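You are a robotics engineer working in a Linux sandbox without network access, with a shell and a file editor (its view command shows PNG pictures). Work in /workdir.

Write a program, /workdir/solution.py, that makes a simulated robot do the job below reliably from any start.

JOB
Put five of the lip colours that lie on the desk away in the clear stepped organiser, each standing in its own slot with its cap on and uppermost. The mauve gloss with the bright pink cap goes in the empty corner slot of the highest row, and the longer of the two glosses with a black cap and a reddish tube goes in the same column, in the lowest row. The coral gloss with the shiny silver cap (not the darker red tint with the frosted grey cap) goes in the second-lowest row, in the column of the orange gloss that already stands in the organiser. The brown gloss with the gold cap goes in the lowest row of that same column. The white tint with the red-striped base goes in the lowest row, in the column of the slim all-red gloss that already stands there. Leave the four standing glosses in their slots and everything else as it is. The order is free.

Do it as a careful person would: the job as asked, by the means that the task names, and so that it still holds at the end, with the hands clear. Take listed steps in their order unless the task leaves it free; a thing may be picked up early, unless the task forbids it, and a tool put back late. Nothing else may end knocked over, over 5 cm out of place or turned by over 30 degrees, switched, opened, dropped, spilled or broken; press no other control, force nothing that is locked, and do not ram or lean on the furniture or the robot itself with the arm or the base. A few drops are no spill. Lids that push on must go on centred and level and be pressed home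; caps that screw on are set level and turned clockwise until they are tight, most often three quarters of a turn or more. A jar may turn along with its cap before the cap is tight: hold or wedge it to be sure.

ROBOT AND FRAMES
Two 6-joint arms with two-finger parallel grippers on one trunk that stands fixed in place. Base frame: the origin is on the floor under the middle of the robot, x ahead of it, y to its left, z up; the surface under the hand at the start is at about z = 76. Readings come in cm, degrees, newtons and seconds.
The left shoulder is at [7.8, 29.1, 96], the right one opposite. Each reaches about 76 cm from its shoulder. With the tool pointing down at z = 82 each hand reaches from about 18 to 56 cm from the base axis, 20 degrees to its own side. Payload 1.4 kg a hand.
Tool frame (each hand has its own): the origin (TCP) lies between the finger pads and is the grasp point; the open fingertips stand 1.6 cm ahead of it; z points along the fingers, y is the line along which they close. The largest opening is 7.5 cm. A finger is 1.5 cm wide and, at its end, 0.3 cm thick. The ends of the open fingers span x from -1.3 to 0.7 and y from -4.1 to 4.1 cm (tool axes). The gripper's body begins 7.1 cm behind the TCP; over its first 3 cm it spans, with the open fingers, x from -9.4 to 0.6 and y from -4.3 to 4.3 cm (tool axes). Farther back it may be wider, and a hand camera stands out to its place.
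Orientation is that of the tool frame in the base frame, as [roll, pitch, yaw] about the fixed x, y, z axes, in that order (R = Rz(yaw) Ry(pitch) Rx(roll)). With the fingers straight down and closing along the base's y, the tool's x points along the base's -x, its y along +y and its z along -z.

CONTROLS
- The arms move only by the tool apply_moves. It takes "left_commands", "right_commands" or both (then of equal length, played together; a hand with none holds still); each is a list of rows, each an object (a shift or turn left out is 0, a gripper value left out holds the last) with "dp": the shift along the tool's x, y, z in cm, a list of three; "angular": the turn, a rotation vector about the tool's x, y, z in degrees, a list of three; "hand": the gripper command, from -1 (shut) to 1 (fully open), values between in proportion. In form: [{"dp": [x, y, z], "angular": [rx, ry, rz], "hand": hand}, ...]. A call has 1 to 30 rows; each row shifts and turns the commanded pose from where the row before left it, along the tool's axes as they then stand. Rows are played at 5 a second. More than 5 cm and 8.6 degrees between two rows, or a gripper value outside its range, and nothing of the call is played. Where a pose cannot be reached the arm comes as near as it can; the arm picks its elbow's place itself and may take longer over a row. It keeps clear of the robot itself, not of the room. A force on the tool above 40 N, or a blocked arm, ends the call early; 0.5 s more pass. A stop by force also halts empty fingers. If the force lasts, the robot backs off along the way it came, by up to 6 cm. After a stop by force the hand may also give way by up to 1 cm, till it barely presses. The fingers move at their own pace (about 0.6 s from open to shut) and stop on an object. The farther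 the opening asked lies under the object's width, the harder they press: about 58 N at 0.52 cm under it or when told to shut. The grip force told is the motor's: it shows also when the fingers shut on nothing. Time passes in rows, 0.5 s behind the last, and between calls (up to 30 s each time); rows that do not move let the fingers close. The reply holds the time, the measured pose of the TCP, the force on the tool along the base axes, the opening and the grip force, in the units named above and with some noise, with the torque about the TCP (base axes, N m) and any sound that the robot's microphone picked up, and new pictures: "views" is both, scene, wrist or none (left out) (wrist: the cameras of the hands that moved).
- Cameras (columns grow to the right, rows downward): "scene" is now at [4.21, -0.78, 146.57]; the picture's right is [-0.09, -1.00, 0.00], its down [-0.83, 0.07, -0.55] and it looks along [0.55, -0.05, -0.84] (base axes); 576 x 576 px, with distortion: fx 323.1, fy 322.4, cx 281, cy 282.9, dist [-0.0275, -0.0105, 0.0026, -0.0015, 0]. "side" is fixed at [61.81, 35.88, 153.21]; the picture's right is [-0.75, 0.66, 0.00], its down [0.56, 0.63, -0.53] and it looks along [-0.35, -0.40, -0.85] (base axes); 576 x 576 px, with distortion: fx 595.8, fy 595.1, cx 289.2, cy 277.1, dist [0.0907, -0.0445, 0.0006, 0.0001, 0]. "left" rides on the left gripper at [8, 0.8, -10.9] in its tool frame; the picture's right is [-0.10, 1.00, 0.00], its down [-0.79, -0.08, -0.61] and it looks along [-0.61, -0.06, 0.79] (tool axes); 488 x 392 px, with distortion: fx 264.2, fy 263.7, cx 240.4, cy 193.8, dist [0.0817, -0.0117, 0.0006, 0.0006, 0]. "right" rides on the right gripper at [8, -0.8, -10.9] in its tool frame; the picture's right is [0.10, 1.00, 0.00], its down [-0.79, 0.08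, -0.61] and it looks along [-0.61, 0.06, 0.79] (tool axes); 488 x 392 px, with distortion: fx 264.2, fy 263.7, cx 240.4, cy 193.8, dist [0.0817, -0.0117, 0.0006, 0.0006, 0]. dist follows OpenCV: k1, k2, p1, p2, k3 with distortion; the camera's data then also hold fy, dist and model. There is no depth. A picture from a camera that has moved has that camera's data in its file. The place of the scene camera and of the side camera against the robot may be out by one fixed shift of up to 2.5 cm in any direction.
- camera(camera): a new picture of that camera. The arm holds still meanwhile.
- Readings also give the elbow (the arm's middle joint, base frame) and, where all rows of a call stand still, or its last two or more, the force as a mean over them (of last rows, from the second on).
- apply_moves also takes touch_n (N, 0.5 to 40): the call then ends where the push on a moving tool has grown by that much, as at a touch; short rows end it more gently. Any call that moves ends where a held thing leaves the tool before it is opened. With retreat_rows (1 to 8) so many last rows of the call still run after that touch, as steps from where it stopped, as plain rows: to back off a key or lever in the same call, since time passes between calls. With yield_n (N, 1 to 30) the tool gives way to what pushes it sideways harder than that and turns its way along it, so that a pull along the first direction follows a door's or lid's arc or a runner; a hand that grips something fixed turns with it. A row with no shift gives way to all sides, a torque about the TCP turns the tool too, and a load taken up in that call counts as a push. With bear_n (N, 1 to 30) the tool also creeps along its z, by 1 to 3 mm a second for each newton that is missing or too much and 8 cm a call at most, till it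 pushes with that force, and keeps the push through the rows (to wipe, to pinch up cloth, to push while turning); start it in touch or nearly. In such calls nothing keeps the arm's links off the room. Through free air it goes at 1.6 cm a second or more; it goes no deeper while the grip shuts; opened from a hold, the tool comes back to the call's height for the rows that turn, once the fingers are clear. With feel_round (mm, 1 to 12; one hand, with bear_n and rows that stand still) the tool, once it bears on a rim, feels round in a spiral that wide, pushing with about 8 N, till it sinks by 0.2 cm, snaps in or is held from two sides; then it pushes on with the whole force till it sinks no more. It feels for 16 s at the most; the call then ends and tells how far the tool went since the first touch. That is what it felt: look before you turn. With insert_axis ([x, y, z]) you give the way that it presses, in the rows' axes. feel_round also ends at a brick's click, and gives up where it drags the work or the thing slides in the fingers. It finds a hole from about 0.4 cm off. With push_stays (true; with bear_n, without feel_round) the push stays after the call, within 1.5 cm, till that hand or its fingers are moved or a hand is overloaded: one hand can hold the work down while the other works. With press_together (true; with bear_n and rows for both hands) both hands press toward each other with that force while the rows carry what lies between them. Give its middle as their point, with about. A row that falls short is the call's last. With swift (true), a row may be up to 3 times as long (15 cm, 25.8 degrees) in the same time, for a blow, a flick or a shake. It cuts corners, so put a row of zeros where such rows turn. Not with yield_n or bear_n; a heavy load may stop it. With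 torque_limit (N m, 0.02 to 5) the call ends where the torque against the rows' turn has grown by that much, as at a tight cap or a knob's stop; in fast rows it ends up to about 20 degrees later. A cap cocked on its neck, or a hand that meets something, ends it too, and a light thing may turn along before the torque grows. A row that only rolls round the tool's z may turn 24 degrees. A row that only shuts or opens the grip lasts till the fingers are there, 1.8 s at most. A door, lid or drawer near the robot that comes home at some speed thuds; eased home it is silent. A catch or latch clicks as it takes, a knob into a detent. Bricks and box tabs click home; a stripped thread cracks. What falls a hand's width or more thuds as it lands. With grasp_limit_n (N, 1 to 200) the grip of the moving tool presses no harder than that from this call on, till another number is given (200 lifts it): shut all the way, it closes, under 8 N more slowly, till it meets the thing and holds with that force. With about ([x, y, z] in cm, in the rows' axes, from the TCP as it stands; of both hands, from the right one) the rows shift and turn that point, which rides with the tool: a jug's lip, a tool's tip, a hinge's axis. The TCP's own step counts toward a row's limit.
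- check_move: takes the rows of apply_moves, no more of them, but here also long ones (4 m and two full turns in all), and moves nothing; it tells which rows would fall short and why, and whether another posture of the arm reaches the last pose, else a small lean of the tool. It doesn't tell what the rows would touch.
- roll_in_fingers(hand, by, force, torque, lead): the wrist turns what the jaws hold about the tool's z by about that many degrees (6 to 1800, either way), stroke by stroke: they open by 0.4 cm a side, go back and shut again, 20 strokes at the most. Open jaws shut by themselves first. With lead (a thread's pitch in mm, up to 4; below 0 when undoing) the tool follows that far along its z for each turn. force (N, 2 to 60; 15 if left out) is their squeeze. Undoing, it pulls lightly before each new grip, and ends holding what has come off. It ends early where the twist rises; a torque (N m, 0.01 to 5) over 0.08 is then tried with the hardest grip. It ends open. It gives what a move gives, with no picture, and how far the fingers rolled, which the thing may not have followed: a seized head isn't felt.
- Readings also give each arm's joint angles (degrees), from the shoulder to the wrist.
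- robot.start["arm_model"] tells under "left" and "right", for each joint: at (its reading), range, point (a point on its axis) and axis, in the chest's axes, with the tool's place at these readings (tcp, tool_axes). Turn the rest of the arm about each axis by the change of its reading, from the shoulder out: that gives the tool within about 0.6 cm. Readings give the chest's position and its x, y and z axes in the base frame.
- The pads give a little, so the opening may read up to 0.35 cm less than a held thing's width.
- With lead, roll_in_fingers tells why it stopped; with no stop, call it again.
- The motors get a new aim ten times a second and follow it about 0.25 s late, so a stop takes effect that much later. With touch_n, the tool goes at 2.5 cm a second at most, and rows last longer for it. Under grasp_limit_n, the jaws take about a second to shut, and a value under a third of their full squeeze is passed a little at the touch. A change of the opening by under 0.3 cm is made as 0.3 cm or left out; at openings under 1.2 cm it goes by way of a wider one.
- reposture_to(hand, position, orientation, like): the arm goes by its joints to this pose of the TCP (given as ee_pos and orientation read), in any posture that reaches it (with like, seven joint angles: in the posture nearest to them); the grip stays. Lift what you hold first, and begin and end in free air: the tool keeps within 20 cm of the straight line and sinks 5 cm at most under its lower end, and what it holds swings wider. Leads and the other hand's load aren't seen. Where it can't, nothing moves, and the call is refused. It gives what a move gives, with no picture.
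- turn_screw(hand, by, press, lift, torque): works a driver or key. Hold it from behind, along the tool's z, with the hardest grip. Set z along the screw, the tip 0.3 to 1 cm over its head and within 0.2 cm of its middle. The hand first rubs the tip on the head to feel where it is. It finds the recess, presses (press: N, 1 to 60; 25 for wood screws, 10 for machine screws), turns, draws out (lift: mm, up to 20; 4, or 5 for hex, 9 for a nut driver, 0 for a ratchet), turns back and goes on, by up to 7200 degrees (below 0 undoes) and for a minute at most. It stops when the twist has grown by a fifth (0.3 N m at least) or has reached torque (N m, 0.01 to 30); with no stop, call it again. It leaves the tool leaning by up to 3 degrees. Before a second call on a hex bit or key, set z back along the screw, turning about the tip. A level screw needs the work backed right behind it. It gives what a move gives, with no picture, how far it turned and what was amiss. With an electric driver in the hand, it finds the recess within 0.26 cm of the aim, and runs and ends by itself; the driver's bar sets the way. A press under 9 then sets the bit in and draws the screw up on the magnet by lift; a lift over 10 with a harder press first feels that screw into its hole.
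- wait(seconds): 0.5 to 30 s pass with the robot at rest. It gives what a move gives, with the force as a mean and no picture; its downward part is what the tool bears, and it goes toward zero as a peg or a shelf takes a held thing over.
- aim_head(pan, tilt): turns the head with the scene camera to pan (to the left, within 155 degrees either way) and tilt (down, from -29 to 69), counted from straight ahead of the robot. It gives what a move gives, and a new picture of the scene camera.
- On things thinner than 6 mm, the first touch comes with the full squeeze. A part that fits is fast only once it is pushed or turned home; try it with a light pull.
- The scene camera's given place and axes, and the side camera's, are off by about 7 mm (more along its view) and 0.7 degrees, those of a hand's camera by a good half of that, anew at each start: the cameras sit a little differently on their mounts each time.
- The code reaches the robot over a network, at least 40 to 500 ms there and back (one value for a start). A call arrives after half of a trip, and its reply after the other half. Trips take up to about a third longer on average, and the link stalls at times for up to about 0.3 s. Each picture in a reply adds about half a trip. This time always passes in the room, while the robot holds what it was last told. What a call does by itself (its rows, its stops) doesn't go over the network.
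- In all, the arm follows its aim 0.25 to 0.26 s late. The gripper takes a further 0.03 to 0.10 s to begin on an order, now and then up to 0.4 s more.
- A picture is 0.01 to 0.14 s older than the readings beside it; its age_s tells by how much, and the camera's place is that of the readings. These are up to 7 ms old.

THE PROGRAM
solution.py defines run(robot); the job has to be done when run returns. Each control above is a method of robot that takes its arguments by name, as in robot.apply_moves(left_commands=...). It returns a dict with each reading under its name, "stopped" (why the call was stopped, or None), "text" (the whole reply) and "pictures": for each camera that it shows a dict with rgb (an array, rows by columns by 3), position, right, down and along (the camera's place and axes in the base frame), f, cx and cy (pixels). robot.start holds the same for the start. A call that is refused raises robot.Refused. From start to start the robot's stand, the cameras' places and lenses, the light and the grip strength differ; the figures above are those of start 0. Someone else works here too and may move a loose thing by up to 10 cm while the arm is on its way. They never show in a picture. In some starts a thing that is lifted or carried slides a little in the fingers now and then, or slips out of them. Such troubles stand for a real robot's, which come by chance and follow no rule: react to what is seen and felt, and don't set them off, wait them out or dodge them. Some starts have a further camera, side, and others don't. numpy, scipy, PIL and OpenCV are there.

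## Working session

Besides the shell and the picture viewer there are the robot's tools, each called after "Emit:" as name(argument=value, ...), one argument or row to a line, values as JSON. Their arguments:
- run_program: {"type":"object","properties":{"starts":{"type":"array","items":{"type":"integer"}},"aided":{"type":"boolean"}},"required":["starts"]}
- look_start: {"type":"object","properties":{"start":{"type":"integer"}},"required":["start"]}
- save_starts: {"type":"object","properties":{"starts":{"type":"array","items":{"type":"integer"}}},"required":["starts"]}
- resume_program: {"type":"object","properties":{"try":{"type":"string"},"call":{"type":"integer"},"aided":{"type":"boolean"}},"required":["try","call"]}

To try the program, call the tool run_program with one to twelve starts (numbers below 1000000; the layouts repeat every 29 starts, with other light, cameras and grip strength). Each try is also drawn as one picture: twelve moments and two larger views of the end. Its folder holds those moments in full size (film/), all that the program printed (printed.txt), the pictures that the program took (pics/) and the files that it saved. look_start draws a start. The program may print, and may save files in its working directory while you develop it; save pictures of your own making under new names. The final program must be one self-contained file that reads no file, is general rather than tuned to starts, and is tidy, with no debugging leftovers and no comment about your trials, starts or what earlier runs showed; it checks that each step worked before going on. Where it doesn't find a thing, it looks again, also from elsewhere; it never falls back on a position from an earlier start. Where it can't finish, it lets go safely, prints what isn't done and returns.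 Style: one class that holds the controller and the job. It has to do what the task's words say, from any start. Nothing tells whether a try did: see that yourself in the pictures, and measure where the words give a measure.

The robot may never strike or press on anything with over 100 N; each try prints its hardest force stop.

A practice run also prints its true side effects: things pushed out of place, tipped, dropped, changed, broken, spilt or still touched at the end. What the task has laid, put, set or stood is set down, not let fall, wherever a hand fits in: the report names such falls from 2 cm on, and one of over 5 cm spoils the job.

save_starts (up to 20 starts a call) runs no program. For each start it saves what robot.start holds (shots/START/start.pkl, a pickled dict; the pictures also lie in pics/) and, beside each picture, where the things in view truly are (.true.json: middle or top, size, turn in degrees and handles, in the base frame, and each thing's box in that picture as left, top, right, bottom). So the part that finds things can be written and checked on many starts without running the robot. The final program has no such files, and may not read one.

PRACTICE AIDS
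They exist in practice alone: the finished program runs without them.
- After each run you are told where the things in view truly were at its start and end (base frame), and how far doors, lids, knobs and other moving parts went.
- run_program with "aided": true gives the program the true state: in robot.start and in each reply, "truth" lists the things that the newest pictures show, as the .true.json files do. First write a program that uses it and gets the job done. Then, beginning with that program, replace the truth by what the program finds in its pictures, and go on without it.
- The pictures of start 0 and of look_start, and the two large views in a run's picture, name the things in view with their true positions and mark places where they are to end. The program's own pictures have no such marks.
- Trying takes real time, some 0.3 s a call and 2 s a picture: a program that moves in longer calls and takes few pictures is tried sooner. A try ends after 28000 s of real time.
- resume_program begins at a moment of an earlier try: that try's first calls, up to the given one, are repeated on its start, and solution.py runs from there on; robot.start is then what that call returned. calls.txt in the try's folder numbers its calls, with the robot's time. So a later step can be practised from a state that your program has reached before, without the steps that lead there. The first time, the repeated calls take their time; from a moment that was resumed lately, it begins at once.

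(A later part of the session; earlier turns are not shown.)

```bash
cd /workdir && cat dev/p4_job.py
```

```text
# ---------------------------------------------------------------- the job

class Setback(Exception):
    """A step did not work; the job looks again and tries anew."""


class LipColourJob:
    """Controller of both arms, running estimate of where things are, and the job itself."""

    def __init__(self, robot):
        self.robot, self.readings = robot, robot.start
        chest = make_pose(np.array(robot.start["chest axes"]).T, robot.start["chest position"])
        self.arms = {hand: build_arm(robot.start["arm_model"][hand], chest) for hand in HANDS}
        self.mounts = {hand: np.linalg.inv(self.read_pose(hand)) @ view_of(robot.start["pictures"][hand]).pose
                       for hand in HANDS}
        self.random = np.random.default_rng(0)
        self.state = self.covariance = None
        self.reset_estimate()
        self.located, self.searches = False, 0
        self.slots, self.landmarks, self.masks = {}, {}, {}
        self.bare = self.surveyed = self.backdrop = None
        self.held = self.taken_from = None

    # ------------------------------------------------------------ where things are

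    def reset_estimate(self):
        """Know only that the joints' offsets largely cancel at the fingertips, midway in each arm's range."""
        spread = np.r_[OFFSET_SPREAD, OFFSET_SPREAD, SWAY_SPREAD, SWAY_SPREAD, HEAD_SPREAD, RACK_SPREAD, DESK_SPREAD]
        self.state, self.covariance = np.zeros(len(spread)), np.diag(spread ** 2)
        self.state[DESK] = DESK_HEIGHT
        for hand, arm in self.arms.items():
            pose = make_pose(tool_axes(0, np.pi / 2), [35, SIDE[hand] * 15, DESK_HEIGHT + 5])
            joints = inverse(arm, pose)
            self.learn(lambda state: (forward(arm, joints + state[OFFSETS[hand]]) - pose)[:3, 3], 0.6)

    def read_pose(self, hand):
        roll, pitch, yaw = np.radians(self.readings[hand + "_orientation"])
        return make_pose(rot([0, 0, yaw]) @ rot([0, pitch, 0]) @ rot([roll, 0, 0]), self.readings[hand + "_ee_pos"])

    def joints(self, hand):
        return inverse(self.arms[hand], self.read_pose(hand))

    def opening(self, hand):
        return self.readings[hand + "_opening"]

    def tool_pose(self, hand, state=None):
        """Where the tool truly is, as far as the estimate knows."""
        state = self.state if state is None else state
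        return forward(self.arms[hand], self.joints(hand) + state[OFFSETS[hand]]) @ nudge(state[SWAY[hand]])

    def joints_for(self, hand, pose):
        """The joint readings at which the tool truly has this pose."""
        swayless = pose @ np.linalg.inv(nudge(self.state[SWAY[hand]]))
        return inverse(self.arms[hand], swayless) - self.state[OFFSETS[hand]]

    def room(self, hand, *poses):
        """Degrees that the arm has to spare at the hardest of these poses."""
        arm, offsets = self.arms[hand], self.state[OFFSETS[hand]]
        return min(room_left(arm, joints + part) for joints in (self.joints_for(hand, pose) for pose in poses)
                   for part in (0, offsets))

    def rack_pose(self, state=None):
        state = self.state if state is None else state
        x, y, yaw = state[RACK]
        return make_pose(rot(yaw * UP), [x, y, state[DESK]])

    def placed(self, camera, view, state=None):
        """The view with its camera where the estimate puts it."""
        state = self.state if state is None else state
        if camera in HANDS:
            return view._replace(pose=self.tool_pose(camera, state) @ self.mounts[camera])
        return view._replace(pose=shift(state[HEAD][3:]) @ view.pose @ make_pose(rot(state[HEAD][:3]), 0))

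    def from_rack(self, camera, view, state=None):
        """The view with its camera placed in the organiser's frame."""
        return view._replace(pose=np.linalg.inv(self.rack_pose(state)) @ self.placed(camera, view, state).pose)

    def learn(self, misses, spread):
        """Kalman update with misses(state), which should be zero to within spread."""
        state, before = self.state, np.linalg.inv(self.covariance)
        for count in range(4):
            miss, slope = jacobian(lambda x: misses(x) / spread, state, 1e-5)
            weight = 1 / (1 + miss ** 2) if count and len(miss) > 6 else np.ones(len(miss))
            after = np.linalg.inv(before + slope.T @ (slope * weight[:, None]))
            state = state - after @ (slope.T @ (weight * miss) + before @ (state - self.state))
        self.state, self.covariance = state, (after + after.T) / 2

    def loosen(self, hand, keep):
        """Let what is known of the tool's sway fade."""
        part = SWAY[hand]
        self.state[part] *= keep
        self.covariance[part] *= keep
        self.covariance[:, part] *= keep
        self.covariance[part, part] += np.diag((1 - keep ** 2) * SWAY_SPREAD ** 2)

    def expect_nudge(self):
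        self.covariance[RACK, RACK] += np.diag(RACK_NUDGE ** 2)

    def picture(self, camera):
        """A new picture; a hand's is taken once its arm has come to rest."""
        for _ in range(5 if camera in HANDS else 0):
            before = self.joints(camera)
            self.readings = self.robot.wait(seconds=0.5)
            if np.abs(self.joints(camera) - before).max() < 0.003:
                break
        return view_of(self.robot.camera(camera=camera)["pictures"][camera])

    def register(self, camera, view, first=False):
        """Correct the estimate by the organiser's rims in this picture; False if they aren't where expected.

        In a camera's first picture they may be anywhere.
        """
        curves, tone, guess = curvature(view), toned(view), self.from_rack(camera, view)

        def strays(fit):
            middle = carry(guess.pose @ np.linalg.inv(fit.pose), RIM_MIDDLE)
            return not first and np.linalg.norm(middle - RIM_MIDDLE) > 1.4

        def merit(fit):
            standing = sum(standing_evidence([tone._replace(pose=fit.pose)], gloss, [slot])[0]
                           for gloss, slot in self.landmarks.items())
            return rim_evidence(fit, curves)[0] + 0.4 * standing - 0.05 * strays(fit)

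        states = self.random.multivariate_normal(self.state, 1.5 * self.covariance, 600 if first else 150,
                                                 check_valid="ignore")
        best = search_rims([guess] + [self.from_rack(camera, view, state) for state in states], curves, 20,
                           LOOSE_FIT if first else CLOSE_FIT, merit)
        evidence, share = rim_evidence(best, curves)
        if share < 0.45 or evidence < (0.2 if first else 0.1) or strays(best):
            return False
        found = nearest_rims(best, curves, 2)
        if camera in HANDS:
            self.loosen(camera, 0.96)
        self.learn(lambda state: rim_misses(self.from_rack(camera, view, state), found) * np.sqrt(found[2]), 1.5)
        return True

    def see_organiser(self, hand):
        """A picture of this hand's in which the organiser shows where it is expected."""
        for _ in range(2):
            view = self.picture(hand)
            if self.register(hand, view):
                return view
        self.located = False
        raise Setback("the organiser is no longer where it was")

    # ------------------------------------------------------------ moving

    def play(self, hand, rows, **options):
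        before = self.joints(hand)
        for first in range(0, len(rows), 30):
            self.readings = self.robot.apply_moves(**{hand + "_commands": rows[first:first + 30]}, **options)
            if self.readings["stopped"]:
                break
        self.loosen(hand, np.exp(-np.linalg.norm(self.joints(hand) - before) / 1.5))
        if self.readings["stopped"]:
            raise Setback(f"the {hand} arm {self.readings['stopped']}")

    def route(self, hand, goals, pace):
        """The readings by which the tool goes along straight lines through these poses."""
        stops = [self.joints(hand)] + [self.joints_for(hand, goal) for goal in goals]
        return sum((path_between(self.arms[hand], *leg, pace) for leg in zip(stops, stops[1:])), [self.read_pose(hand)])

    def move(self, hand, *goals, pace=3.0, opening=None):
        """Take the tool through these poses, by up to pace per row."""
        aims = self.route(hand, goals, pace)
        rows = [row for start, end in zip(aims, aims[1:]) for row in rows_between(start, end)]
        if opening is not None:
            rows[0]["hand"] = 2 * opening / FULL_OPENING - 1
        self.play(hand, rows + [STILL])
        if np.linalg.norm((self.read_pose(hand) - aims[-1])[:3, 3]) > 5:
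            raise Setback(f"the {hand} arm fell short of its aim")

    def keeps_clear(self, hand, pose):
        """Whether the arm can come down to this pose without meeting the robot itself."""
        rows = rows_along(self.route(hand, [shift(LOOK_HEIGHTS[0] * UP) @ pose, pose], 8.0))
        return "fall short" not in self.robot.check_move(**{hand + "_commands": rows})["text"]

    def lift(self, hand, height, pace=1.0):
        self.move(hand, shift(height * UP) @ self.tool_pose(hand), pace=pace)

    def settle(self, hand, goal, point=PAD):
        """Go to a pose and take up what friction leaves short, till this point of the tool is there."""
        for _ in range(4):
            self.move(hand, goal, pace=1.5)
            miss = np.linalg.norm(carry(goal, point) - carry(self.tool_pose(hand), point))
            if miss < 0.25:
                break
        if miss > 1.2:
            raise Setback(f"the {hand} hand does not get to its place")

    def steer(self, hand, point, way):
        """Move a point of the tool a short way down; the level part goes by the two joints that stick least."""
        arm, used, pose = self.arms[hand], np.eye(6)[[0, 3]], self.read_pose(hand)
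        _, slope = jacobian(lambda turn: carry(forward(arm, self.joints(hand) + turn @ used), point), np.zeros(2))
        turn = np.linalg.solve(slope[:2], way[:2])
        joints = inverse(arm, shift(min(0.0, way[2] - slope[2] @ turn) * UP) @ pose)
        self.play(hand, rows_between(pose, forward(arm, joints + turn @ used)) + [STILL])

    def touch_down(self, hand):
        """Let the tool sink until it bears lightly on something."""
        for count in (14, 6, 6, 6, 6, 6):
            pose = self.tool_pose(hand)
            self.play(hand, [STILL] * count, bear_n=2, insert_axis=(-UP @ pose[:3, :3]).tolist())
            if pose[2, 3] - self.tool_pose(hand)[2, 3] < 0.08:
                return
        raise Setback(f"the {hand} hand felt nothing below it")

    def set_fingers(self, hand, opening, **options):
        self.play(hand, [{"hand": 2 * opening / FULL_OPENING - 1}, STILL], **options)

    def overhead(self, x, y, yaw=0.0):
        """Tool pose that points down from well above this place on the desk."""
        return make_pose(tool_axes(yaw, np.pi / 2), [x, y, self.state[DESK] + 22])

    def park_pose(self, hand):
        return self.overhead(22, SIDE[hand] * 40, SIDE[hand] * 0.35)

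    def travel(self, hand, goal):
        """Open an empty hand and take it to a pose, well above the things on the desk while it goes far."""
        pose, height = self.tool_pose(hand), self.state[DESK] + 10
        far = np.linalg.norm((goal - pose)[:2, 3]) > 6
        over = [shift((height - end[2, 3]) * UP) @ end for end in (pose, goal) if far and end[2, 3] < height]
        self.move(hand, *over, goal, opening=FULL_OPENING)

    def park(self, *hands):
        for hand in hands:
            if np.linalg.norm((self.park_pose(hand) - self.tool_pose(hand))[:3, 3]) > 3:
                self.travel(hand, self.park_pose(hand))

    # ------------------------------------------------------------ getting to know the place

    def calibrate_mount(self, hand):
        """Shift the hand's camera on its mount so that it sees the fingertips where they are."""
        for inward in (0, 4, -4):
            self.travel(hand, shift([0, -SIDE[hand] * inward, 0]) @ self.park_pose(hand))
            view, tips = self.picture(hand)._replace(pose=self.mounts[hand]), fingertips(self.opening(hand))[:2]
            seen = np.array([find_fingertip(view, pixel) for pixel in project(view, tips)])
            fit = least_squares(lambda x: (project(view, tips - x) - seen).ravel(), np.zeros(3))
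            if np.abs(fit.fun).max() < 1.5 and np.linalg.norm(fit.x) < 2.5:
                self.mounts[hand] = shift(fit.x) @ self.mounts[hand]
                return

    def spot_organiser(self):
        """Find the organiser roughly, turning the head if need be; gives the head's picture."""
        for pan, tilt in ((0, 55), (12, 50), (-12, 50)):
            view = view_of(self.robot.aim_head(pan=pan, tilt=tilt)["pictures"]["scene"])
            curves = curvature(view)
            poses = [make_pose(rot(yaw * UP), [x, y, self.state[DESK]]) for x, y, yaw in
                     itertools.product(range(38, 85, 7), range(-35, 36, 7), np.radians(range(-30, 31, 3)))]
            best = search_rims([view._replace(pose=np.linalg.inv(pose) @ view.pose) for pose in poses], curves, 14,
                               LOOSE_FIT, lambda fit: rim_evidence(fit, curves))
            if rim_evidence(best, curves)[0] > 0.2:
                found = nearest_rims(best, curves, 2)
                pose = view.pose @ np.linalg.inv(best.pose)
                self.state[RACK] = least_squares(
                    lambda x: found[2] * rim_misses(view._replace(pose=np.linalg.inv(
                        make_pose(rot(x[2] * UP), [x[0], x[1], self.state[DESK]])) @ view.pose), found),
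                    [*pose[:2, 3], yaw_of(pose[:, 0])]).x
                return view
        raise Setback("the organiser is not in sight")

    def viewpoint(self, hand, target, yaw, dip, distance):
        """Tool pose from which the camera looks at the target, so many degrees inward and down.

        With each new search for the organiser it looks from a somewhat different place.
        """
        yaw, dip = np.radians(VIEW_CHANGES[(self.searches - 1) % len(VIEW_CHANGES)] + [yaw, dip]) * [-SIDE[hand], 1]
        for lower, farther in itertools.product(np.radians([0, 4, 8]), range(0, 24, 2)):
            eye = target - (distance + farther) * tool_axes(yaw, dip - lower)[:, 2]
            axes = tool_axes(yaw, dip - lower + np.radians(20))
            pose = make_pose(axes, eye - axes @ self.mounts[hand][:3, 3])
            if self.room(hand, pose) > 8:
                return pose
        raise Setback(f"the {hand} hand can't look at the organiser")

    def calibrate_arm(self, hand):
        """Learn the arm's joint offsets from several views of the organiser, which it gives."""
        views = []
        for way in ((25, 40, 32), (50, 30, 28), (10, 28, 24)):
            self.travel(hand, self.viewpoint(hand, carry(self.rack_pose(), RIM_MIDDLE), *way))
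            view = self.picture(hand)
            if self.register(hand, view, first=not views):
                views.append(toned(self.from_rack(hand, view)))
< truncated lines 286-372 >
... tube, grip):
        pose = self.grip_pose(gloss, tube, grip)
        return self.room(hand, pose) > 5 and self.room(hand, shift(LOOK_HEIGHTS[0] * UP) @ pose) > 3

    def holds(self, hand, gloss):
        return abs(self.opening(hand) - 2 * gloss.radius) < 0.5

    def pick(self, hand, gloss, tube, grip):
        """Take a lying tube, note where it is in the tool's frame, and lift it clear of the things on the desk."""
        def gap(state):
            return carry(self.tool_pose(hand, state), fingertips(self.opening(hand)))[:, 2:].min(0) - state[DESK]

        for height in LOOK_HEIGHTS:
            self.travel(hand, shift(height * UP) @ self.grip_pose(gloss, tube, grip))
            tube = self.look_down(hand, gloss, tube, 0.5 * height)
        self.set_fingers(hand, 2 * gloss.radius + 1.8)
        self.settle(hand, shift(0.8 * UP) @ self.grip_pose(gloss, tube, grip))
        self.touch_down(hand)
        if gap(self.state) > 1.0:
            raise Setback(f"something is in the way beside the {gloss.name}")
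        self.held = carry(np.linalg.inv(self.tool_pose(hand)), tube + gap(self.state) * UP) * [1, 0, 1]
        self.learn(gap, 0.15)
        self.taken_from = self.tool_pose(hand)
        self.set_fingers(hand, 0.0, grasp_limit_n=GRIP_FORCE)
        self.lift(hand, CARRY_HEIGHT)
        if not self.holds(hand, gloss):
            raise Setback(f"the fingers missed the {gloss.name}")

    def lay_down(self, hand, gloss, pose):
        """Bring the held tube down on the desk with the tool in this pose, and let go of it."""
        droop = max(0.0, self.state[DESK] + gloss.radius - carry(pose, self.held)[:, 2].min())
        self.move(hand, shift(CARRY_HEIGHT * UP) @ pose, shift((droop + 2.5) * UP) @ pose, pace=2.0)
        self.settle(hand, shift((droop + 1.2) * UP) @ pose)
        self.touch_down(hand)
        self.set_fingers(hand, 2 * gloss.radius + 1.0)
        self.lift(hand, CARRY_HEIGHT, 1.5)

    def slanted_grip(self, hand, gloss):
        """The grip, as slanted as the arm's reach allows, with which the tube can be stood in its slot."""
        tube = lying_tube(gloss, self.state[DESK] * UP + gloss.radius * UP, 0.0)
        for spare, slant in itertools.product((18, 12, 5), np.radians(range(35, 20, -2))):
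            grip = Grip(gloss.grip, np.pi / 2 + slant, 0.0, 0.0)
            held = carry(np.linalg.inv(self.grip_pose(gloss, tube, grip)), tube)
            if self.can_insert(hand, gloss, held, spare):
                return grip
        return None

    def is_ready(self, hand, gloss, tube, grip):
        """Whether the slanted grip is in reach here, far from the watching hand and low over bare desk."""
        wrist = tube[0] + 15 * axis_of(tube) - self.rack_pose()[:3, 3]
        if SIDE[hand] * wrist[1] < 20 or not self.reaches(hand, gloss, tube, grip):
            return False
        return self.clearance(carry(self.grip_pose(gloss, tube, grip), UNDERSIDE), gloss).min() > 1.5

    def upright_grips(self, gloss, tube):
        """Grips from above, those first that have room for the fingers and tilt the least."""
        def cost(grip):
            fingers = carry(self.grip_pose(gloss, tube, grip), fingertips(2 * gloss.radius + 1.8))
            cramped = max(0.0, 1.0 - self.clearance(fingers, gloss).min())
            return cramped + abs(grip.dip - np.pi / 2) + 2 * abs(grip.lean) + 0.05 * abs(grip.along - gloss.length / 2)

        return sorted(itertools.starmap(Grip, itertools.product(
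            gloss.length / 2 + np.array([0, -1.5, 1.5]), np.radians([90, 80, 70, 60]), (0.0, np.pi),
            np.radians([0, -10, 10, -20, 20]))), key=cost)

    def spots(self, hand, gloss):
        """Tubes lying on bare desk, those first that lie best for this hand's slanted grip."""
        places = np.array(list(itertools.product(range(26, 47, 4), range(-33, 40, 4), range(-130, 230, 20))), float)
        places = places[np.linalg.norm((places - [30, 27, 50]) / [1, 1, 3], axis=1).argsort()]
        places *= [1, SIDE[hand], SIDE[hand]]
        tubes = np.array([lying_tube(gloss, np.array([x, y, self.state[DESK] + gloss.radius]), np.radians(yaw))
                          for x, y, yaw in places])
        return tubes[self.clearance(np.linspace(tubes[:, 0], tubes[:, 1], 5), gloss).min(0) > 3.5]

    def lay_out(self, placer, gloss, tube, slanted):
        """Move the tube to a spot where it is ready for the slanted grip, or else toward one."""
        self.park(*HANDS)
        ways = [(hand, grip) for grip in self.upright_grips(gloss, tube) for hand in (placer, OTHER[placer])
                if self.reaches(hand, gloss, tube, grip)]
        ways = [(hand, grip) for hand, grip in ways[:8] if self.keeps_clear(hand, self.grip_pose(gloss, tube, grip))]
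        ways.sort(key=lambda way: way[0] != placer)
        spots = self.spots(placer, gloss)
        ready = [spot for spot in spots[:60] if self.is_ready(placer, gloss, spot, slanted)]
        for (hand, grip), spot in itertools.chain(itertools.product(ways, ready),
                                                  ((way, spot) for spot in spots for way in ways)):
            if self.reaches(hand, gloss, spot, grip) and self.keeps_clear(hand, self.grip_pose(gloss, spot, grip)):
                self.pick(hand, gloss, tube, grip)
                self.lay_down(hand, gloss, self.grip_pose(gloss, spot, grip))
                return spot
        raise Setback(f"the {gloss.name} is out of reach")

    # ------------------------------------------------------------ putting in

    def slot_floor(self, gloss):
        return carry(self.rack_pose(), slot_floor(*self.slots[gloss]))

    def rim_heights(self, gloss):
        """How far the slot's front and back rims stand above its floor."""
        row = self.slots[gloss][0]
        return RIM_Z[row:row + 2] - FLOOR_Z[row]

    def standing_pose(self, hand, gloss, held, height):
        """Tool pose that holds the tube upright with its bottom this high over its slot's floor."""
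        bottom, axis = self.slot_floor(gloss) + height * UP, axis_of(held)
        axes = tool_axes(yaw_of(bottom - self.arms[hand].points[0]), np.arctan2(-axis[2], -axis[0]))
        axes = rot(np.cross(axes @ axis, UP)) @ axes
        return make_pose(axes, bottom - axes @ held[0])

    def hover_pose(self, hand, gloss, held):
        return self.standing_pose(hand, gloss, held, self.rim_heights(gloss)[1] + HOVER)

    def can_insert(self, hand, gloss, held, spare):
        """Whether the arm reaches all the way down, with its camera above the things on the desk."""
        high, low = self.hover_pose(hand, gloss, held), self.standing_pose(hand, gloss, held, 0.0)
        return self.room(hand, high, low) > spare and (low @ self.mounts[hand])[2, 3] > self.state[DESK] + 4.5

    def bottom_miss(self, hand, gloss):
        """From the middle of the slot's floor to the held tube's bottom."""
        return carry(self.tool_pose(hand), self.held[0]) - self.slot_floor(gloss)

    def watch(self, hand, gloss):
        """Bring this hand's camera to where it sees the slot from the side, and keep its picture."""
        self.travel(hand, self.viewpoint(hand, self.slot_floor(gloss) + 3.0 * UP, 48, 30, 29))
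        self.backdrop = self.from_rack(hand, self.see_organiser(hand))

    def shows_in_slot(self, view, gloss):
        return standing_evidence([toned(view)], gloss, [self.slots[gloss]])[0] > 0.32

    def sight_held(self, hand, gloss):
        """Measure where the held tube is in the tool's frame, with its own hand's camera and the watching one."""
        bottom, axis = self.held[0], axis_of(self.held)
        pivot, across = (PAD - bottom) @ axis, unit(np.cross([0, 1, 0], axis))
        expected = make_pose(np.c_[across, np.cross(axis, across), axis], bottom + pivot * axis)
        for _ in range(2):
            side, own = self.see_organiser(OTHER[hand]), self.picture(hand)
            if not self.holds(hand, gloss):
                raise Setback(f"the {gloss.name} has slipped out of the fingers")
            self.register(hand, own)
            tool = np.linalg.inv(self.rack_pose()) @ self.tool_pose(hand)
            views = [toned(self.from_rack(hand, own)),
                     isolated(self.from_rack(OTHER[hand], side), self.backdrop, carry(tool, bottom))]
            tube, evidence = find_upright(views, gloss, tool @ expected, pivot, SLIP_SPREAD, self.random)
            if evidence.min() > 0.18:
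                self.held = carry(np.linalg.inv(tool), tube)
                return
        raise Setback(f"the {gloss.name} is not to be seen between the fingers")

    def line_up(self, hand, gloss):
        """Hold the tube upright over its slot, as both hands see it."""
        for _ in range(4):
            self.sight_held(hand, gloss)
            if not self.can_insert(hand, gloss, self.held, 0):
                raise Setback(f"the {gloss.name} has slid too far in the fingers")
            hover = self.hover_pose(hand, gloss, self.held)
            if np.abs(carry(hover, self.held) - carry(self.tool_pose(hand), self.held))[:, :2].max() < 0.7:
                return
            self.settle(hand, hover, self.held[0])
        raise Setback(f"the {gloss.name} would not line up with its slot")

    def lower(self, hand, gloss, height, patience):
        """Steer the tube's bottom down to this height over the floor, unless it lags by more than patience."""
        lag = 0.0
        while (miss := self.bottom_miss(hand, gloss))[2] > height + 0.1 and lag < min(patience, miss[2] + 0.3):
            step = min(0.4, miss[2] - height + 0.05)
            self.steer(hand, self.held[0], np.r_[-0.6 * miss[:2], -step])
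            lag = max(0.0, lag + step - (miss - self.bottom_miss(hand, gloss))[2] - 0.03)

    def enter(self, hand, gloss):
        """Lower the tube to the slot's rim and then past it; whether it is seen to be inside."""
        front, back = self.rim_heights(gloss)
        for height, patience, slack in ((back + 0.6, 2.5, 0.45), (front - 1.1, 1.5, 0.7)):
            self.lower(hand, gloss, height, patience)
            self.sight_held(hand, gloss)
            if np.linalg.norm(self.bottom_miss(hand, gloss)[:2]) > slack:
                return False
        return self.bottom_miss(hand, gloss)[2] < front - 0.5

    def insert(self, hand, gloss):
        """Carry the held tube to its slot and lower it to the slot's floor."""
        hover = self.hover_pose(hand, gloss, self.held)
        self.move(hand, shift(1.5 * UP - 6.0 * heading(yaw_of(hover[:3, 2]))) @ hover, pace=2.0)
        if not self.register(hand, self.picture(hand)):
            self.see_organiser(OTHER[hand])
        self.move(hand, self.hover_pose(hand, gloss, self.held), pace=1.5)
        for _ in range(4):
            self.line_up(hand, gloss)
            if self.enter(hand, gloss):
                self.lower(hand, gloss, 0.1, 1.5)
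                return
            self.expect_nudge()
            self.lift(hand, self.rim_heights(gloss)[1] + HOVER + 1.0 - self.bottom_miss(hand, gloss)[2])
        raise Setback(f"the {gloss.name} would not go into its slot")

    def let_go(self, hand, gloss):
        self.set_fingers(hand, 2 * gloss.radius + 1.0)
        pose = self.tool_pose(hand)
        back = -heading(yaw_of(pose[:3, 2]))
        self.move(hand, shift(3.0 * back + 1.0 * UP) @ pose, shift(8.0 * back + 6.0 * UP) @ pose, pace=1.0)
        self.expect_nudge()

    # ------------------------------------------------------------ the job

    def choose_hand(self, gloss):
        """The hand that comes at the slot from outside the organiser, if it reaches, and its slanted grip."""
        leftward = self.slot_floor(gloss)[1] + 3 * slot_floor(*self.slots[gloss])[1]
        for hand in HANDS if leftward > 0 else HANDS[::-1]:
            if grip := self.slanted_grip(hand, gloss):
                return hand, grip
        raise Setback(f"the slot for the {gloss.name} is out of reach")

    def is_put_away(self, gloss):
        hand, _ = self.choose_hand(gloss)
        self.park(hand)
        self.watch(OTHER[hand], gloss)
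        return self.shows_in_slot(self.backdrop, gloss)

    def attempt(self, gloss, wary):
        """Find the gloss, lay it ready, take it at a slant and stand it in its slot."""
        tube = self.surveyed = self.find(gloss, wary)
        hand, grip = self.choose_hand(gloss)
        for _ in range(3):
            if not self.is_ready(hand, gloss, tube, grip):
                tube = self.lay_out(hand, gloss, tube, grip)
        if not self.is_ready(hand, gloss, tube, grip):
            raise Setback(f"there is no room to take the {gloss.name} at a slant")
        self.watch(OTHER[hand], gloss)
        self.pick(hand, gloss, tube, grip)
        self.insert(hand, gloss)
        self.let_go(hand, gloss)
        if not self.shows_in_slot(self.from_rack(OTHER[hand], self.see_organiser(OTHER[hand])), gloss):
            raise Setback(f"the {gloss.name} does not show in its slot")

    def free(self, hand, gloss):
        """Draw the hand up and back, and lay a tube that it still holds where that was taken."""
        if self.opening(hand) > FULL_OPENING - 1:
            return
        pose = self.tool_pose(hand)
        if pose[2, 2] > -0.9 and pose[2, 0] < 0:
            raised = shift(max(2.0, self.state[DESK] + 16 - pose[2, 3]) * UP) @ pose
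            self.move(hand, raised, shift(-6.0 * heading(yaw_of(pose[:3, 2]))) @ raised, pace=1.5)
        else:
            self.lift(hand, max(1.0, self.state[DESK] + CARRY_HEIGHT + 2 - pose[2, 3]), 1.5)
        if self.holds(hand, gloss):
            self.lay_down(hand, gloss, self.taken_from)
        self.set_fingers(hand, FULL_OPENING)

    def persist(self, step, tries):
        """Do step(count) till it passes without a setback; False if it never does."""
        for count in range(tries):
            try:
                step(count)
                return True
            except (Setback, self.robot.Refused) as setback:
                print(f"Setback: {setback}.")
        return False

    def put_away(self, gloss):
        def step(count):
            for hand in HANDS:
                self.free(hand, gloss)
            if not self.located:
                self.locate_organiser()
            if not (count and self.is_put_away(gloss)):
                self.attempt(gloss, wary=count % 3 == 2)

        done = self.persist(step, 8)
        if not done:
            for hand in HANDS:
                self.persist(lambda _: self.free(hand, gloss), 3)
        return done

    def run(self):
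        for hand in HANDS:
            self.persist(lambda _: self.calibrate_mount(hand), 2)
        undone = [gloss.name for gloss in GLOSSES if not self.put_away(gloss)]
        self.persist(lambda _: self.park(*HANDS), 3)
        print("Not put away: " + "; ".join(undone) if undone else "All five lip colours stand in their slots.")


def run(robot):
    LipColourJob(robot).run()
```

```bash
cd /workdir && sed -n 280,375p dev/p4_job.py
```

```text
        views = []
        for way in ((25, 40, 32), (50, 30, 28), (10, 28, 24)):
            self.travel(hand, self.viewpoint(hand, carry(self.rack_pose(), RIM_MIDDLE), *way))
            view = self.picture(hand)
            if self.register(hand, view, first=not views):
                views.append(toned(self.from_rack(hand, view)))
        self.park(hand)
        if len(views) < 2:
            raise Setback(f"the {hand} hand can't make out the organiser")
        self.masks[hand] = own_gripper(views + [toned(self.picture(hand))])
        return views

    def choose_slots(self, left_views, right_views):
        """Work out each gloss's slot from the glosses that both hands see standing in the organiser."""
        landmarks = {}
        for gloss in (ORANGE, ALL_RED):
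            evidence = np.minimum(*(standing_evidence(views, gloss, SLOTS) for views in (left_views, right_views)))
            if evidence.max() < 0.24:
                raise Setback(f"the {gloss.name} is not to be seen in the organiser")
            landmarks[gloss] = SLOTS[evidence.argmax()]
        corners = [(ROWS - 1, 0), (ROWS - 1, COLUMNS - 1)]
        corner = corners[standing_evidence(left_views + right_views, ANY_TUBE, corners).argmin()]
        orange, red = landmarks[ORANGE][1], landmarks[ALL_RED][1]
        if len({corner[1], orange, red}) < 3:
            raise Setback("the organiser's columns are not clear")
        self.landmarks = landmarks
        self.slots = {PINK: corner, LONG_RED: (0, corner[1]), CORAL: (1, orange), BROWN: (0, orange), WHITE: (0, red)}

    def locate_organiser(self):
        """Find the organiser and tie both arms and the head to it."""
        self.park(*HANDS)
        self.reset_estimate()
        self.searches += 1
        head_view = self.spot_organiser()
        views = [self.calibrate_arm(hand) for hand in HANDS]
        if not self.slots:
            self.choose_slots(*views)
        self.register("scene", head_view, first=True)
        self.located = True

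    # ------------------------------------------------------------ finding a lying tube

    def off_organiser(self, points):
        """Whether these points of the desk are clear of the organiser and of what it hides."""
        x, y, _ = np.moveaxis(carry(np.linalg.inv(self.rack_pose()), points), -1, 0)
        return (x < WALL_X[0] - 0.3) | (np.abs(y) > WALL_Y[0] + 0.3 + 0.2 * (x - WALL_X[0]))

    def spot(self, camera, view, gloss, allowed):
        view = toned(self.placed(camera, view))
        view = wiped(view, self.masks[camera]) if camera in HANDS else view
        return find_lying(view, gloss, self.state[DESK] + gloss.radius, allowed, self.random)

    def find(self, gloss, wary):
        """Map the bare desk and find the gloss on it: from the head or, if in doubt, from the hands."""
        self.park(*HANDS)
        view = self.picture("scene")
        self.bare = bare_desk(self.placed("scene", view), self.state[DESK])
        tube, evidence = self.spot("scene", view, gloss, self.off_organiser)
        if evidence > (0.42 if wary else 0.3):
            return tube
        finds = []
        for hand in HANDS:
            for x, y in ((28, 38), (40, 30), (40, 8), (28, 12)):
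                self.travel(hand, self.overhead(x, SIDE[hand] * y))
                finds.append(self.spot(hand, self.picture(hand), gloss, self.off_organiser))
            self.park(hand)
        tube, evidence = max(finds, key=lambda found: found[1])
        if evidence < 0.4:
            raise Setback(f"the {gloss.name} is nowhere to be seen")
        return tube

    def look_down(self, hand, gloss, tube, within):
        """The lying tube as the hand sees it from close by."""
        found, evidence = self.spot(hand, self.picture(hand), gloss,
                                    lambda points: np.linalg.norm(points - tube.mean(0), axis=-1) < 12)
        if evidence < 0.4 or np.linalg.norm(found - tube, axis=1).max() > within:
            raise Setback(f"the {gloss.name} is no longer where it was")
        return found

    def clearance(self, points, gloss):
        """Distance from each of these points to anything on the desk but this gloss, seen from above."""
        return clearance(self.bare, points, self.surveyed, gloss.radius + 1.2)

    # ------------------------------------------------------------ picking up

    def grip_pose(self, gloss, tube, grip):
        """Tool pose with the fingers on both sides of a lying tube and their ends on the desk."""
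        axis = axis_of(tube)
        axes = rot(grip.lean * axis) @ tool_axes(yaw_of(axis) + grip.turn, grip.dip)
        pose = make_pose(axes, tube[0] + grip.along * axis - axes @ PAD)
        return shift((self.state[DESK] - carry(pose, fingertips(2 * gloss.radius))[:, 2].min()) * UP) @ pose

    def reaches(self, hand, gloss, tube, grip):
        pose = self.grip_pose(gloss, tube, grip)
        return self.room(hand, pose) > 5 and self.room(hand, shift(LOOK_HEIGHTS[0] * UP) @ pose) > 3
```

```bash
cd /workdir && cat dev/p1_geom.py
```

```text
"""Put five lip colours away, cap uppermost, in their slots of the clear stepped organiser.

Lengths are in cm and angles in radians unless a name or call says degrees.
A pose is a 4x4 matrix; a tube is the 2x3 array of its bottom and top points.
"""
import itertools
from collections import namedtuple

import cv2
import numpy as np
from numpy.lib.stride_tricks import sliding_window_view
from scipy.optimize import least_squares
from scipy.spatial.transform import Rotation

UP = np.array([0.0, 0.0, 1.0])
HANDS = ("left", "right")
SIDE = {"left": 1, "right": -1}
OTHER = {"left": "right", "right": "left"}

# A band is a stretch of a tube, counted from its bottom, with its tone against the desk (brightness,
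# red over green, blue over green) and how much that varies. A gloss is gripped so far from its bottom.
Band = namedtuple("Band", "start end radius tone spread")
Gloss = namedtuple("Gloss", "name length radius grip body cap")
PINK = Gloss("mauve gloss with the pink cap", 12.4, 0.70, 6.6,
             Band(0.1, 8.4, 0.64, (0.52, 0.18, 0.02), (0.14, 0.055, 0.04)),
             Band(8.5, 12.3, 0.67, (0.96, 0.27, 0.09), (0.18, 0.07, 0.05)))
LONG_RED = Gloss("long gloss with the black cap", 10.0, 0.80, 7.1,
                 Band(0.5, 5.75, 0.67, (0.61, 0.35, -0.02), (0.15, 0.09, 0.04)),
                 Band(5.8, 9.9, 0.78, (0.26, 0.04, -0.06), (0.16, 0.07, 0.10)))
CORAL = Gloss("coral gloss with the silver cap", 10.0, 0.75, 6.9,
              Band(0.6, 5.3, 0.61, (0.69, 0.43, -0.06), (0.17, 0.10, 0.04)),
              Band(5.35, 9.95, 0.73, (0.93, 0.04, -0.03), (0.25, 0.05, 0.04)))
BROWN = Gloss("brown gloss with the gold cap", 7.8, 0.82, 6.1,
              Band(0.0, 4.2, 0.78, (0.45, 0.10, -0.09), (0.16, 0.04, 0.045)),
              Band(4.2, 7.75, 0.80, (0.60, 0.16, -0.44), (0.22, 0.06, 0.12)))
WHITE = Gloss("white tint with the striped base", 7.6, 0.90, 5.9,
              Band(0.25, 2.55, 0.88, (0.85, 0.48, -0.06), (0.22, 0.24, 0.04)),
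              Band(2.6, 7.55, 0.88, (1.04, 0.00, -0.02), (0.18, 0.04, 0.04)))
GLOSSES = (PINK, LONG_RED, CORAL, BROWN, WHITE)
ORANGE = Gloss("orange gloss", 11.9, 0.75, None,
               Band(0.3, 7.8, 0.70, (0.68, 0.25, -0.15), (0.14, 0.05, 0.04)),
               Band(7.9, 11.9, 0.72, (0.80, 0.18, -0.20), (0.22, 0.05, 0.05)))
ALL_RED = Gloss("slim all-red gloss", 11.8, 0.60, None,
                Band(0.2, 7.7, 0.56, (0.42, 0.48, -0.01), (0.10, 0.10, 0.04)),
                Band(7.8, 11.8, 0.58, (0.48, 1.00, -0.11), (0.12, 0.18, 0.06)))
ANY_TUBE = Gloss("tube of any colour", 8.0, 0.70, None,
                 Band(0.5, 4.0, 0.70, (0, 0, 0), (9, 9, 9)),
                 Band(4.0, 8.0, 0.70, (0, 0, 0), (9, 9, 9)))

# The organiser in its own frame: x from the lowest row to the highest, z up from the desk.
PITCH = 2.5
WALL_X = np.array([-5.04, -2.5, 0.0, 2.5, 5.05])
WALL_Y = PITCH * np.arange(3, -4, -1)
RIM_Z = np.array([2.5, 3.49, 4.51, 5.53, 6.26])
FLOOR_Z = np.array([0.3, 1.1, 1.9, 2.7])
ROWS, COLUMNS = len(WALL_X) - 1, len(WALL_Y) - 1
SLOTS = list(np.ndindex(ROWS, COLUMNS))

# What the running estimate holds: each arm's joint offsets and the sway (turn, shift) of its tool
# that they leave unexplained, the head camera's error (turn, shift), the organiser's x, y and yaw,
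# and the desk's height.
OFFSETS = {"left": slice(0, 6), "right": slice(6, 12)}
SWAY = {"left": slice(12, 18), "right": slice(18, 24)}
HEAD, RACK, DESK = slice(24, 30), slice(30, 33), 33
OFFSET_SPREAD = np.radians([0.6, 3.0, 5.0, 4.0, 1.5, 3.5])
SWAY_SPREAD = np.repeat([0.008, 0.15], 3)
HEAD_SPREAD = np.repeat([0.013, 1.6], 3)
RACK_SPREAD, RACK_NUDGE = np.array([2.0, 1.6, 0.03]), np.array([0.3, 0.3, 0.015])
DESK_HEIGHT, DESK_SPREAD = 76.0, 0.3

# The gripper: where in its tool frame it holds a tube, its opening and its force in N.
PAD = np.array([0.0, 0.0, 1.0])
FULL_OPENING, GRIP_FORCE = 7.5, 45
UNDERSIDE = np.array([[x, y, z] for y in (-4, 0, 4)
                      for x, z in ((0, 1), (-3, -2), (-6, -5), (-9.4, -7.1), (-9.4, -10))])
# How far a held tube may be from where it is expected: its tilts, and its shifts across, between
# and along the fingers' pads.
SLIP_SPREAD = np.array([0.02, 0.15, 0.25, 0.25, 0.8])
STILL = {"dp": [0, 0, 0]}
LOOK_HEIGHTS, CARRY_HEIGHT, HOVER = (7.5, 3.0), 6.0, 2.2
VIEW_CHANGES = np.array([[0, 0], [5, -2], [-5, -2]])

Arm = namedtuple("Arm", "at limits points axes tool wrist links sign zero")
Grip = namedtuple("Grip", "along dip turn lean")
View = namedtuple("View", "rgb pose focal centre dist")


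# ---------------------------------------------------------------- geometry

def unit(v):
    return v / np.maximum(np.linalg.norm(v, axis=-1, keepdims=True), 1e-12)


def rot(vector):
    return cv2.Rodrigues(np.asarray(vector, float))[0]


def rotvec(matrix):
    return Rotation.from_matrix(matrix[:3, :3]).as_rotvec()


def heading(yaw):
    return np.array([np.cos(yaw), np.sin(yaw), 0.0])


def make_pose(axes, position):
    pose = np.eye(4)
    pose[:3, :3], pose[:3, 3] = axes, position
    return pose


def shift(vector):
    return make_pose(np.eye(3), vector)


def nudge(turn_and_shift):
    return make_pose(rot(turn_and_shift[:3]), turn_and_shift[3:])


def turn_about(vector, point):
    axes = rot(vector)
    return make_pose(axes, point - axes @ point)


def carry(pose, points):
    return np.asarray(points, float) @ pose[:3, :3].T + pose[:3, 3]


def tool_axes(yaw, dip):
    """Fingers pointing along yaw and dip below level, closing level, camera underneath."""
    z = np.cos(dip) * heading(yaw) - np.sin(dip) * UP
    x = -np.sin(dip) * heading(yaw) - np.cos(dip) * UP
    return np.c_[x, np.cross(z, x), z]


def yaw_of(vector):
    return np.arctan2(vector[1], vector[0])


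def axis_of(tube):
    return unit(tube[1] - tube[0])


def lying_tube(gloss, middle, yaw):
    return middle + np.outer([-0.5, 0.5], gloss.length * heading(yaw))


def fingertips(opening):
    """The corners of the two fingers' ends, those on the camera's side first."""
    return np.array([[x, side * (opening / 2 + 0.2), 1.55] for x in (0.62, -0.5) for side in (-1, 1)])


# ---------------------------------------------------------------- arm kinematics

def build_arm(model, chest):
    used = [i for i, (low, high) in enumerate(model["range"]) if high > low]
    points = carry(chest, np.array(model["point"])[used])
    axes = unit(np.array(model["axis"])[used]) @ chest[:3, :3].T
    tool = chest @ make_pose(rot(rotvec(np.array(model["tool_axes"]).T)), model["tcp"])
    wrist = points[5] + axes[5] * ((points[4] - points[5]) @ axes[5])
    links = np.linalg.norm(np.diff([*points[1:4], wrist], axis=0), axis=1)
    sign = np.sign([axes[0, 2], 1, 1, 1, axes[4] @ np.cross(tool[:3, 2], axes[1]), axes[5] @ tool[:3, 2]])
    arm = Arm(np.radians(model["at"])[used], np.radians(model["range"])[used], points, axes, tool,
              carry(np.linalg.inv(tool), wrist), links, sign, np.zeros(6))
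    return arm._replace(zero=arm.at - inverse(arm, tool))


def forward(arm, joints):
    pose = np.eye(4)
    for point, axis, angle in zip(arm.points, arm.axes, joints - arm.at):
        pose = pose @ turn_about(axis * angle, point)
    return pose @ arm.tool


def inverse(arm, pose):
    """Elbow-up joint angles for a tool pose; the elbow comes out straight if it is too far."""
    wrist = carry(pose, arm.wrist) - arm.points[0]
    yaw = yaw_of(wrist)
    out, across = heading(yaw), heading(yaw + np.pi / 2)
    x, z = pose[:3, 0], pose[:3, 2]
    dip = np.arctan2(-z[2], z @ out)
    upper, fore, last = arm.links
    shoulder = arm.points[1] - arm.points[0]
    far = wrist @ out - np.hypot(*shoulder[:2]) - last * np.cos(dip)
    high = wrist[2] - shoulder[2] + last * np.sin(dip)
    bend = np.arccos(np.clip((far ** 2 + high ** 2 - upper ** 2 - fore ** 2) / (2 * upper * fore), -1, 1))
    lift = -np.arctan2(high, far) - np.arctan2(fore * np.sin(bend), upper + fore * np.cos(bend))
    level = -np.sin(dip) * out - np.cos(dip) * UP
    roll = np.arctan2(x @ np.cross(z, level), x @ level)
    side = np.arcsin(np.clip(z @ across, -1, 1))
    return arm.zero + arm.sign * np.array([yaw, lift, bend, dip - lift - bend, side, roll])


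def room_left(arm, joints):
    """Degrees to the nearest joint limit or to an almost straight elbow."""
    stretch = joints[2] - arm.zero[2] - np.radians(14)
    return np.degrees(min(stretch, *(joints - arm.limits[:, 0]), *(arm.limits[:, 1] - joints)))


def path_between(arm, start, end, pace):
    """Tool poses, about pace apart, on the straight line between its places at two sets of joint angles.

    The tool turns as if each joint went evenly, and so never by way of a joint's limit.
    """
    first, last = forward(arm, start)[:3, 3], forward(arm, end)[:3, 3]
    count = int(max(np.linalg.norm(last - first), np.degrees(np.abs(end - start).max()) / 2.5) / pace) + 1
    poses = [make_pose(forward(arm, start + share * (end - start))[:3, :3], first + share * (last - first))
             for share in np.arange(1, count + 1) / count]
    return [forward(arm, np.clip(inverse(arm, pose), *(arm.limits + [0.03, -0.03]).T)) for pose in poses]


def rows_along(poses):
    steps = [np.linalg.inv(before) @ after for before, after in zip(poses, poses[1:])]
    return [{"dp": step[:3, 3].tolist(), "angular": np.degrees(rotvec(step)).tolist()} for step in steps]


def rows_between(start, goal):
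    """Rows that take the command from one pose to another, within the limits of a row."""
    turn, way = rotvec(start[:3, :3].T @ goal[:3, :3]), (goal - start)[:3, 3]
    count = int(max(np.linalg.norm(way) / 4.8, np.linalg.norm(turn) / 0.145)) + 1
    return rows_along([make_pose(start[:3, :3] @ rot(share * turn), start[:3, 3] + share * way)
                       for share in np.linspace(0, 1, count + 1)])


# ---------------------------------------------------------------- cameras

def view_of(picture):
    axes = rot(rotvec(np.c_[picture["right"], picture["down"], picture["along"]]))
    return View(np.asarray(picture["rgb"], np.float32), make_pose(axes, picture["position"]),
                np.array([picture["f"], picture.get("fy", picture["f"])]),
                np.array([picture["cx"], picture["cy"]]), np.array(picture.get("dist", np.zeros(5))))


def distort(view, flat):
    x, y = flat[..., 0], flat[..., 1]
    k1, k2, p1, p2, k3 = view.dist
    r2 = np.minimum(x * x + y * y, 2.5)
    gain = 1 + r2 * (k1 + r2 * (k2 + r2 * k3))
    return np.stack([x * gain + 2 * p1 * x * y + p2 * (r2 + 2 * x * x),
                     y * gain + 2 * p2 * x * y + p1 * (r2 + 2 * y * y)], -1)


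def project(view, points):
    local = (points - view.pose[:3, 3]) @ view.pose[:3, :3]
    return distort(view, local[..., :2] / np.maximum(local[..., 2:], 0.1)) * view.focal + view.centre


def rays(view, pixels):
    seen = (np.asarray(pixels, float) - view.centre) / view.focal
    flat = seen.copy()
    for _ in range(8):
        flat += seen - distort(view, flat)
    return unit(np.concatenate([flat, np.ones_like(flat[..., :1])], -1)) @ view.pose[:3, :3].T


def in_picture(view, pixels, margin=3):
    return ((pixels > margin) & (pixels < np.array(view.rgb.shape[1::-1]) - 1 - margin)).all(-1)


def sample(image, pixels, outside=(0, 0, 0)):
    """The image between its pixels."""
    flat = np.asarray(pixels, np.float32).reshape(-1, 2)
    width = min(len(flat), 4096)
    rows = np.pad(flat, ((0, -len(flat) % width), (0, 0))).reshape(-1, width, 2)
    values = cv2.remap(image, rows, None, cv2.INTER_LINEAR, borderValue=outside).reshape(-1, *image.shape[2:])
    return values[:len(flat)].reshape(pixels.shape[:-1] + image.shape[2:])


def blur(image, sigma):
    return cv2.GaussianBlur(image, (0, 0), sigma)


def jacobian(function, x, step=1e-4):
    value = function(x)
    return value, np.stack([(function(x + step * e) - value) / step for e in np.eye(len(x))], -1)


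def find_fingertip(view, expected, half=45, zoom=4):
    """Pixel of the point of the dark blade that reaches up into the picture near the expected pixel."""
    left, top = np.round(expected).astype(int) - half
    window = blur(view.rgb.mean(2), 0.7)[top:top + 3 * half, left:left + 2 * half]
    window = cv2.resize(window, None, fx=zoom, fy=zoom, interpolation=cv2.INTER_CUBIC)
    level = (np.percentile(window[-30 * zoom:], 15) + np.percentile(window[:50 * zoom], 60)) / 2
    _, labels, stats, _ = cv2.connectedComponentsWithStats((window < level).astype(np.uint8))
    blade = labels == 1 + stats[1:, cv2.CC_STAT_AREA].argmax()
    row = blade.any(1).argmax()
    column = np.nonzero(blade[row:row + 10])[1].mean()
    return np.array([left, top]) + (np.array([column, row]) + 0.5) / zoom - 0.5
```

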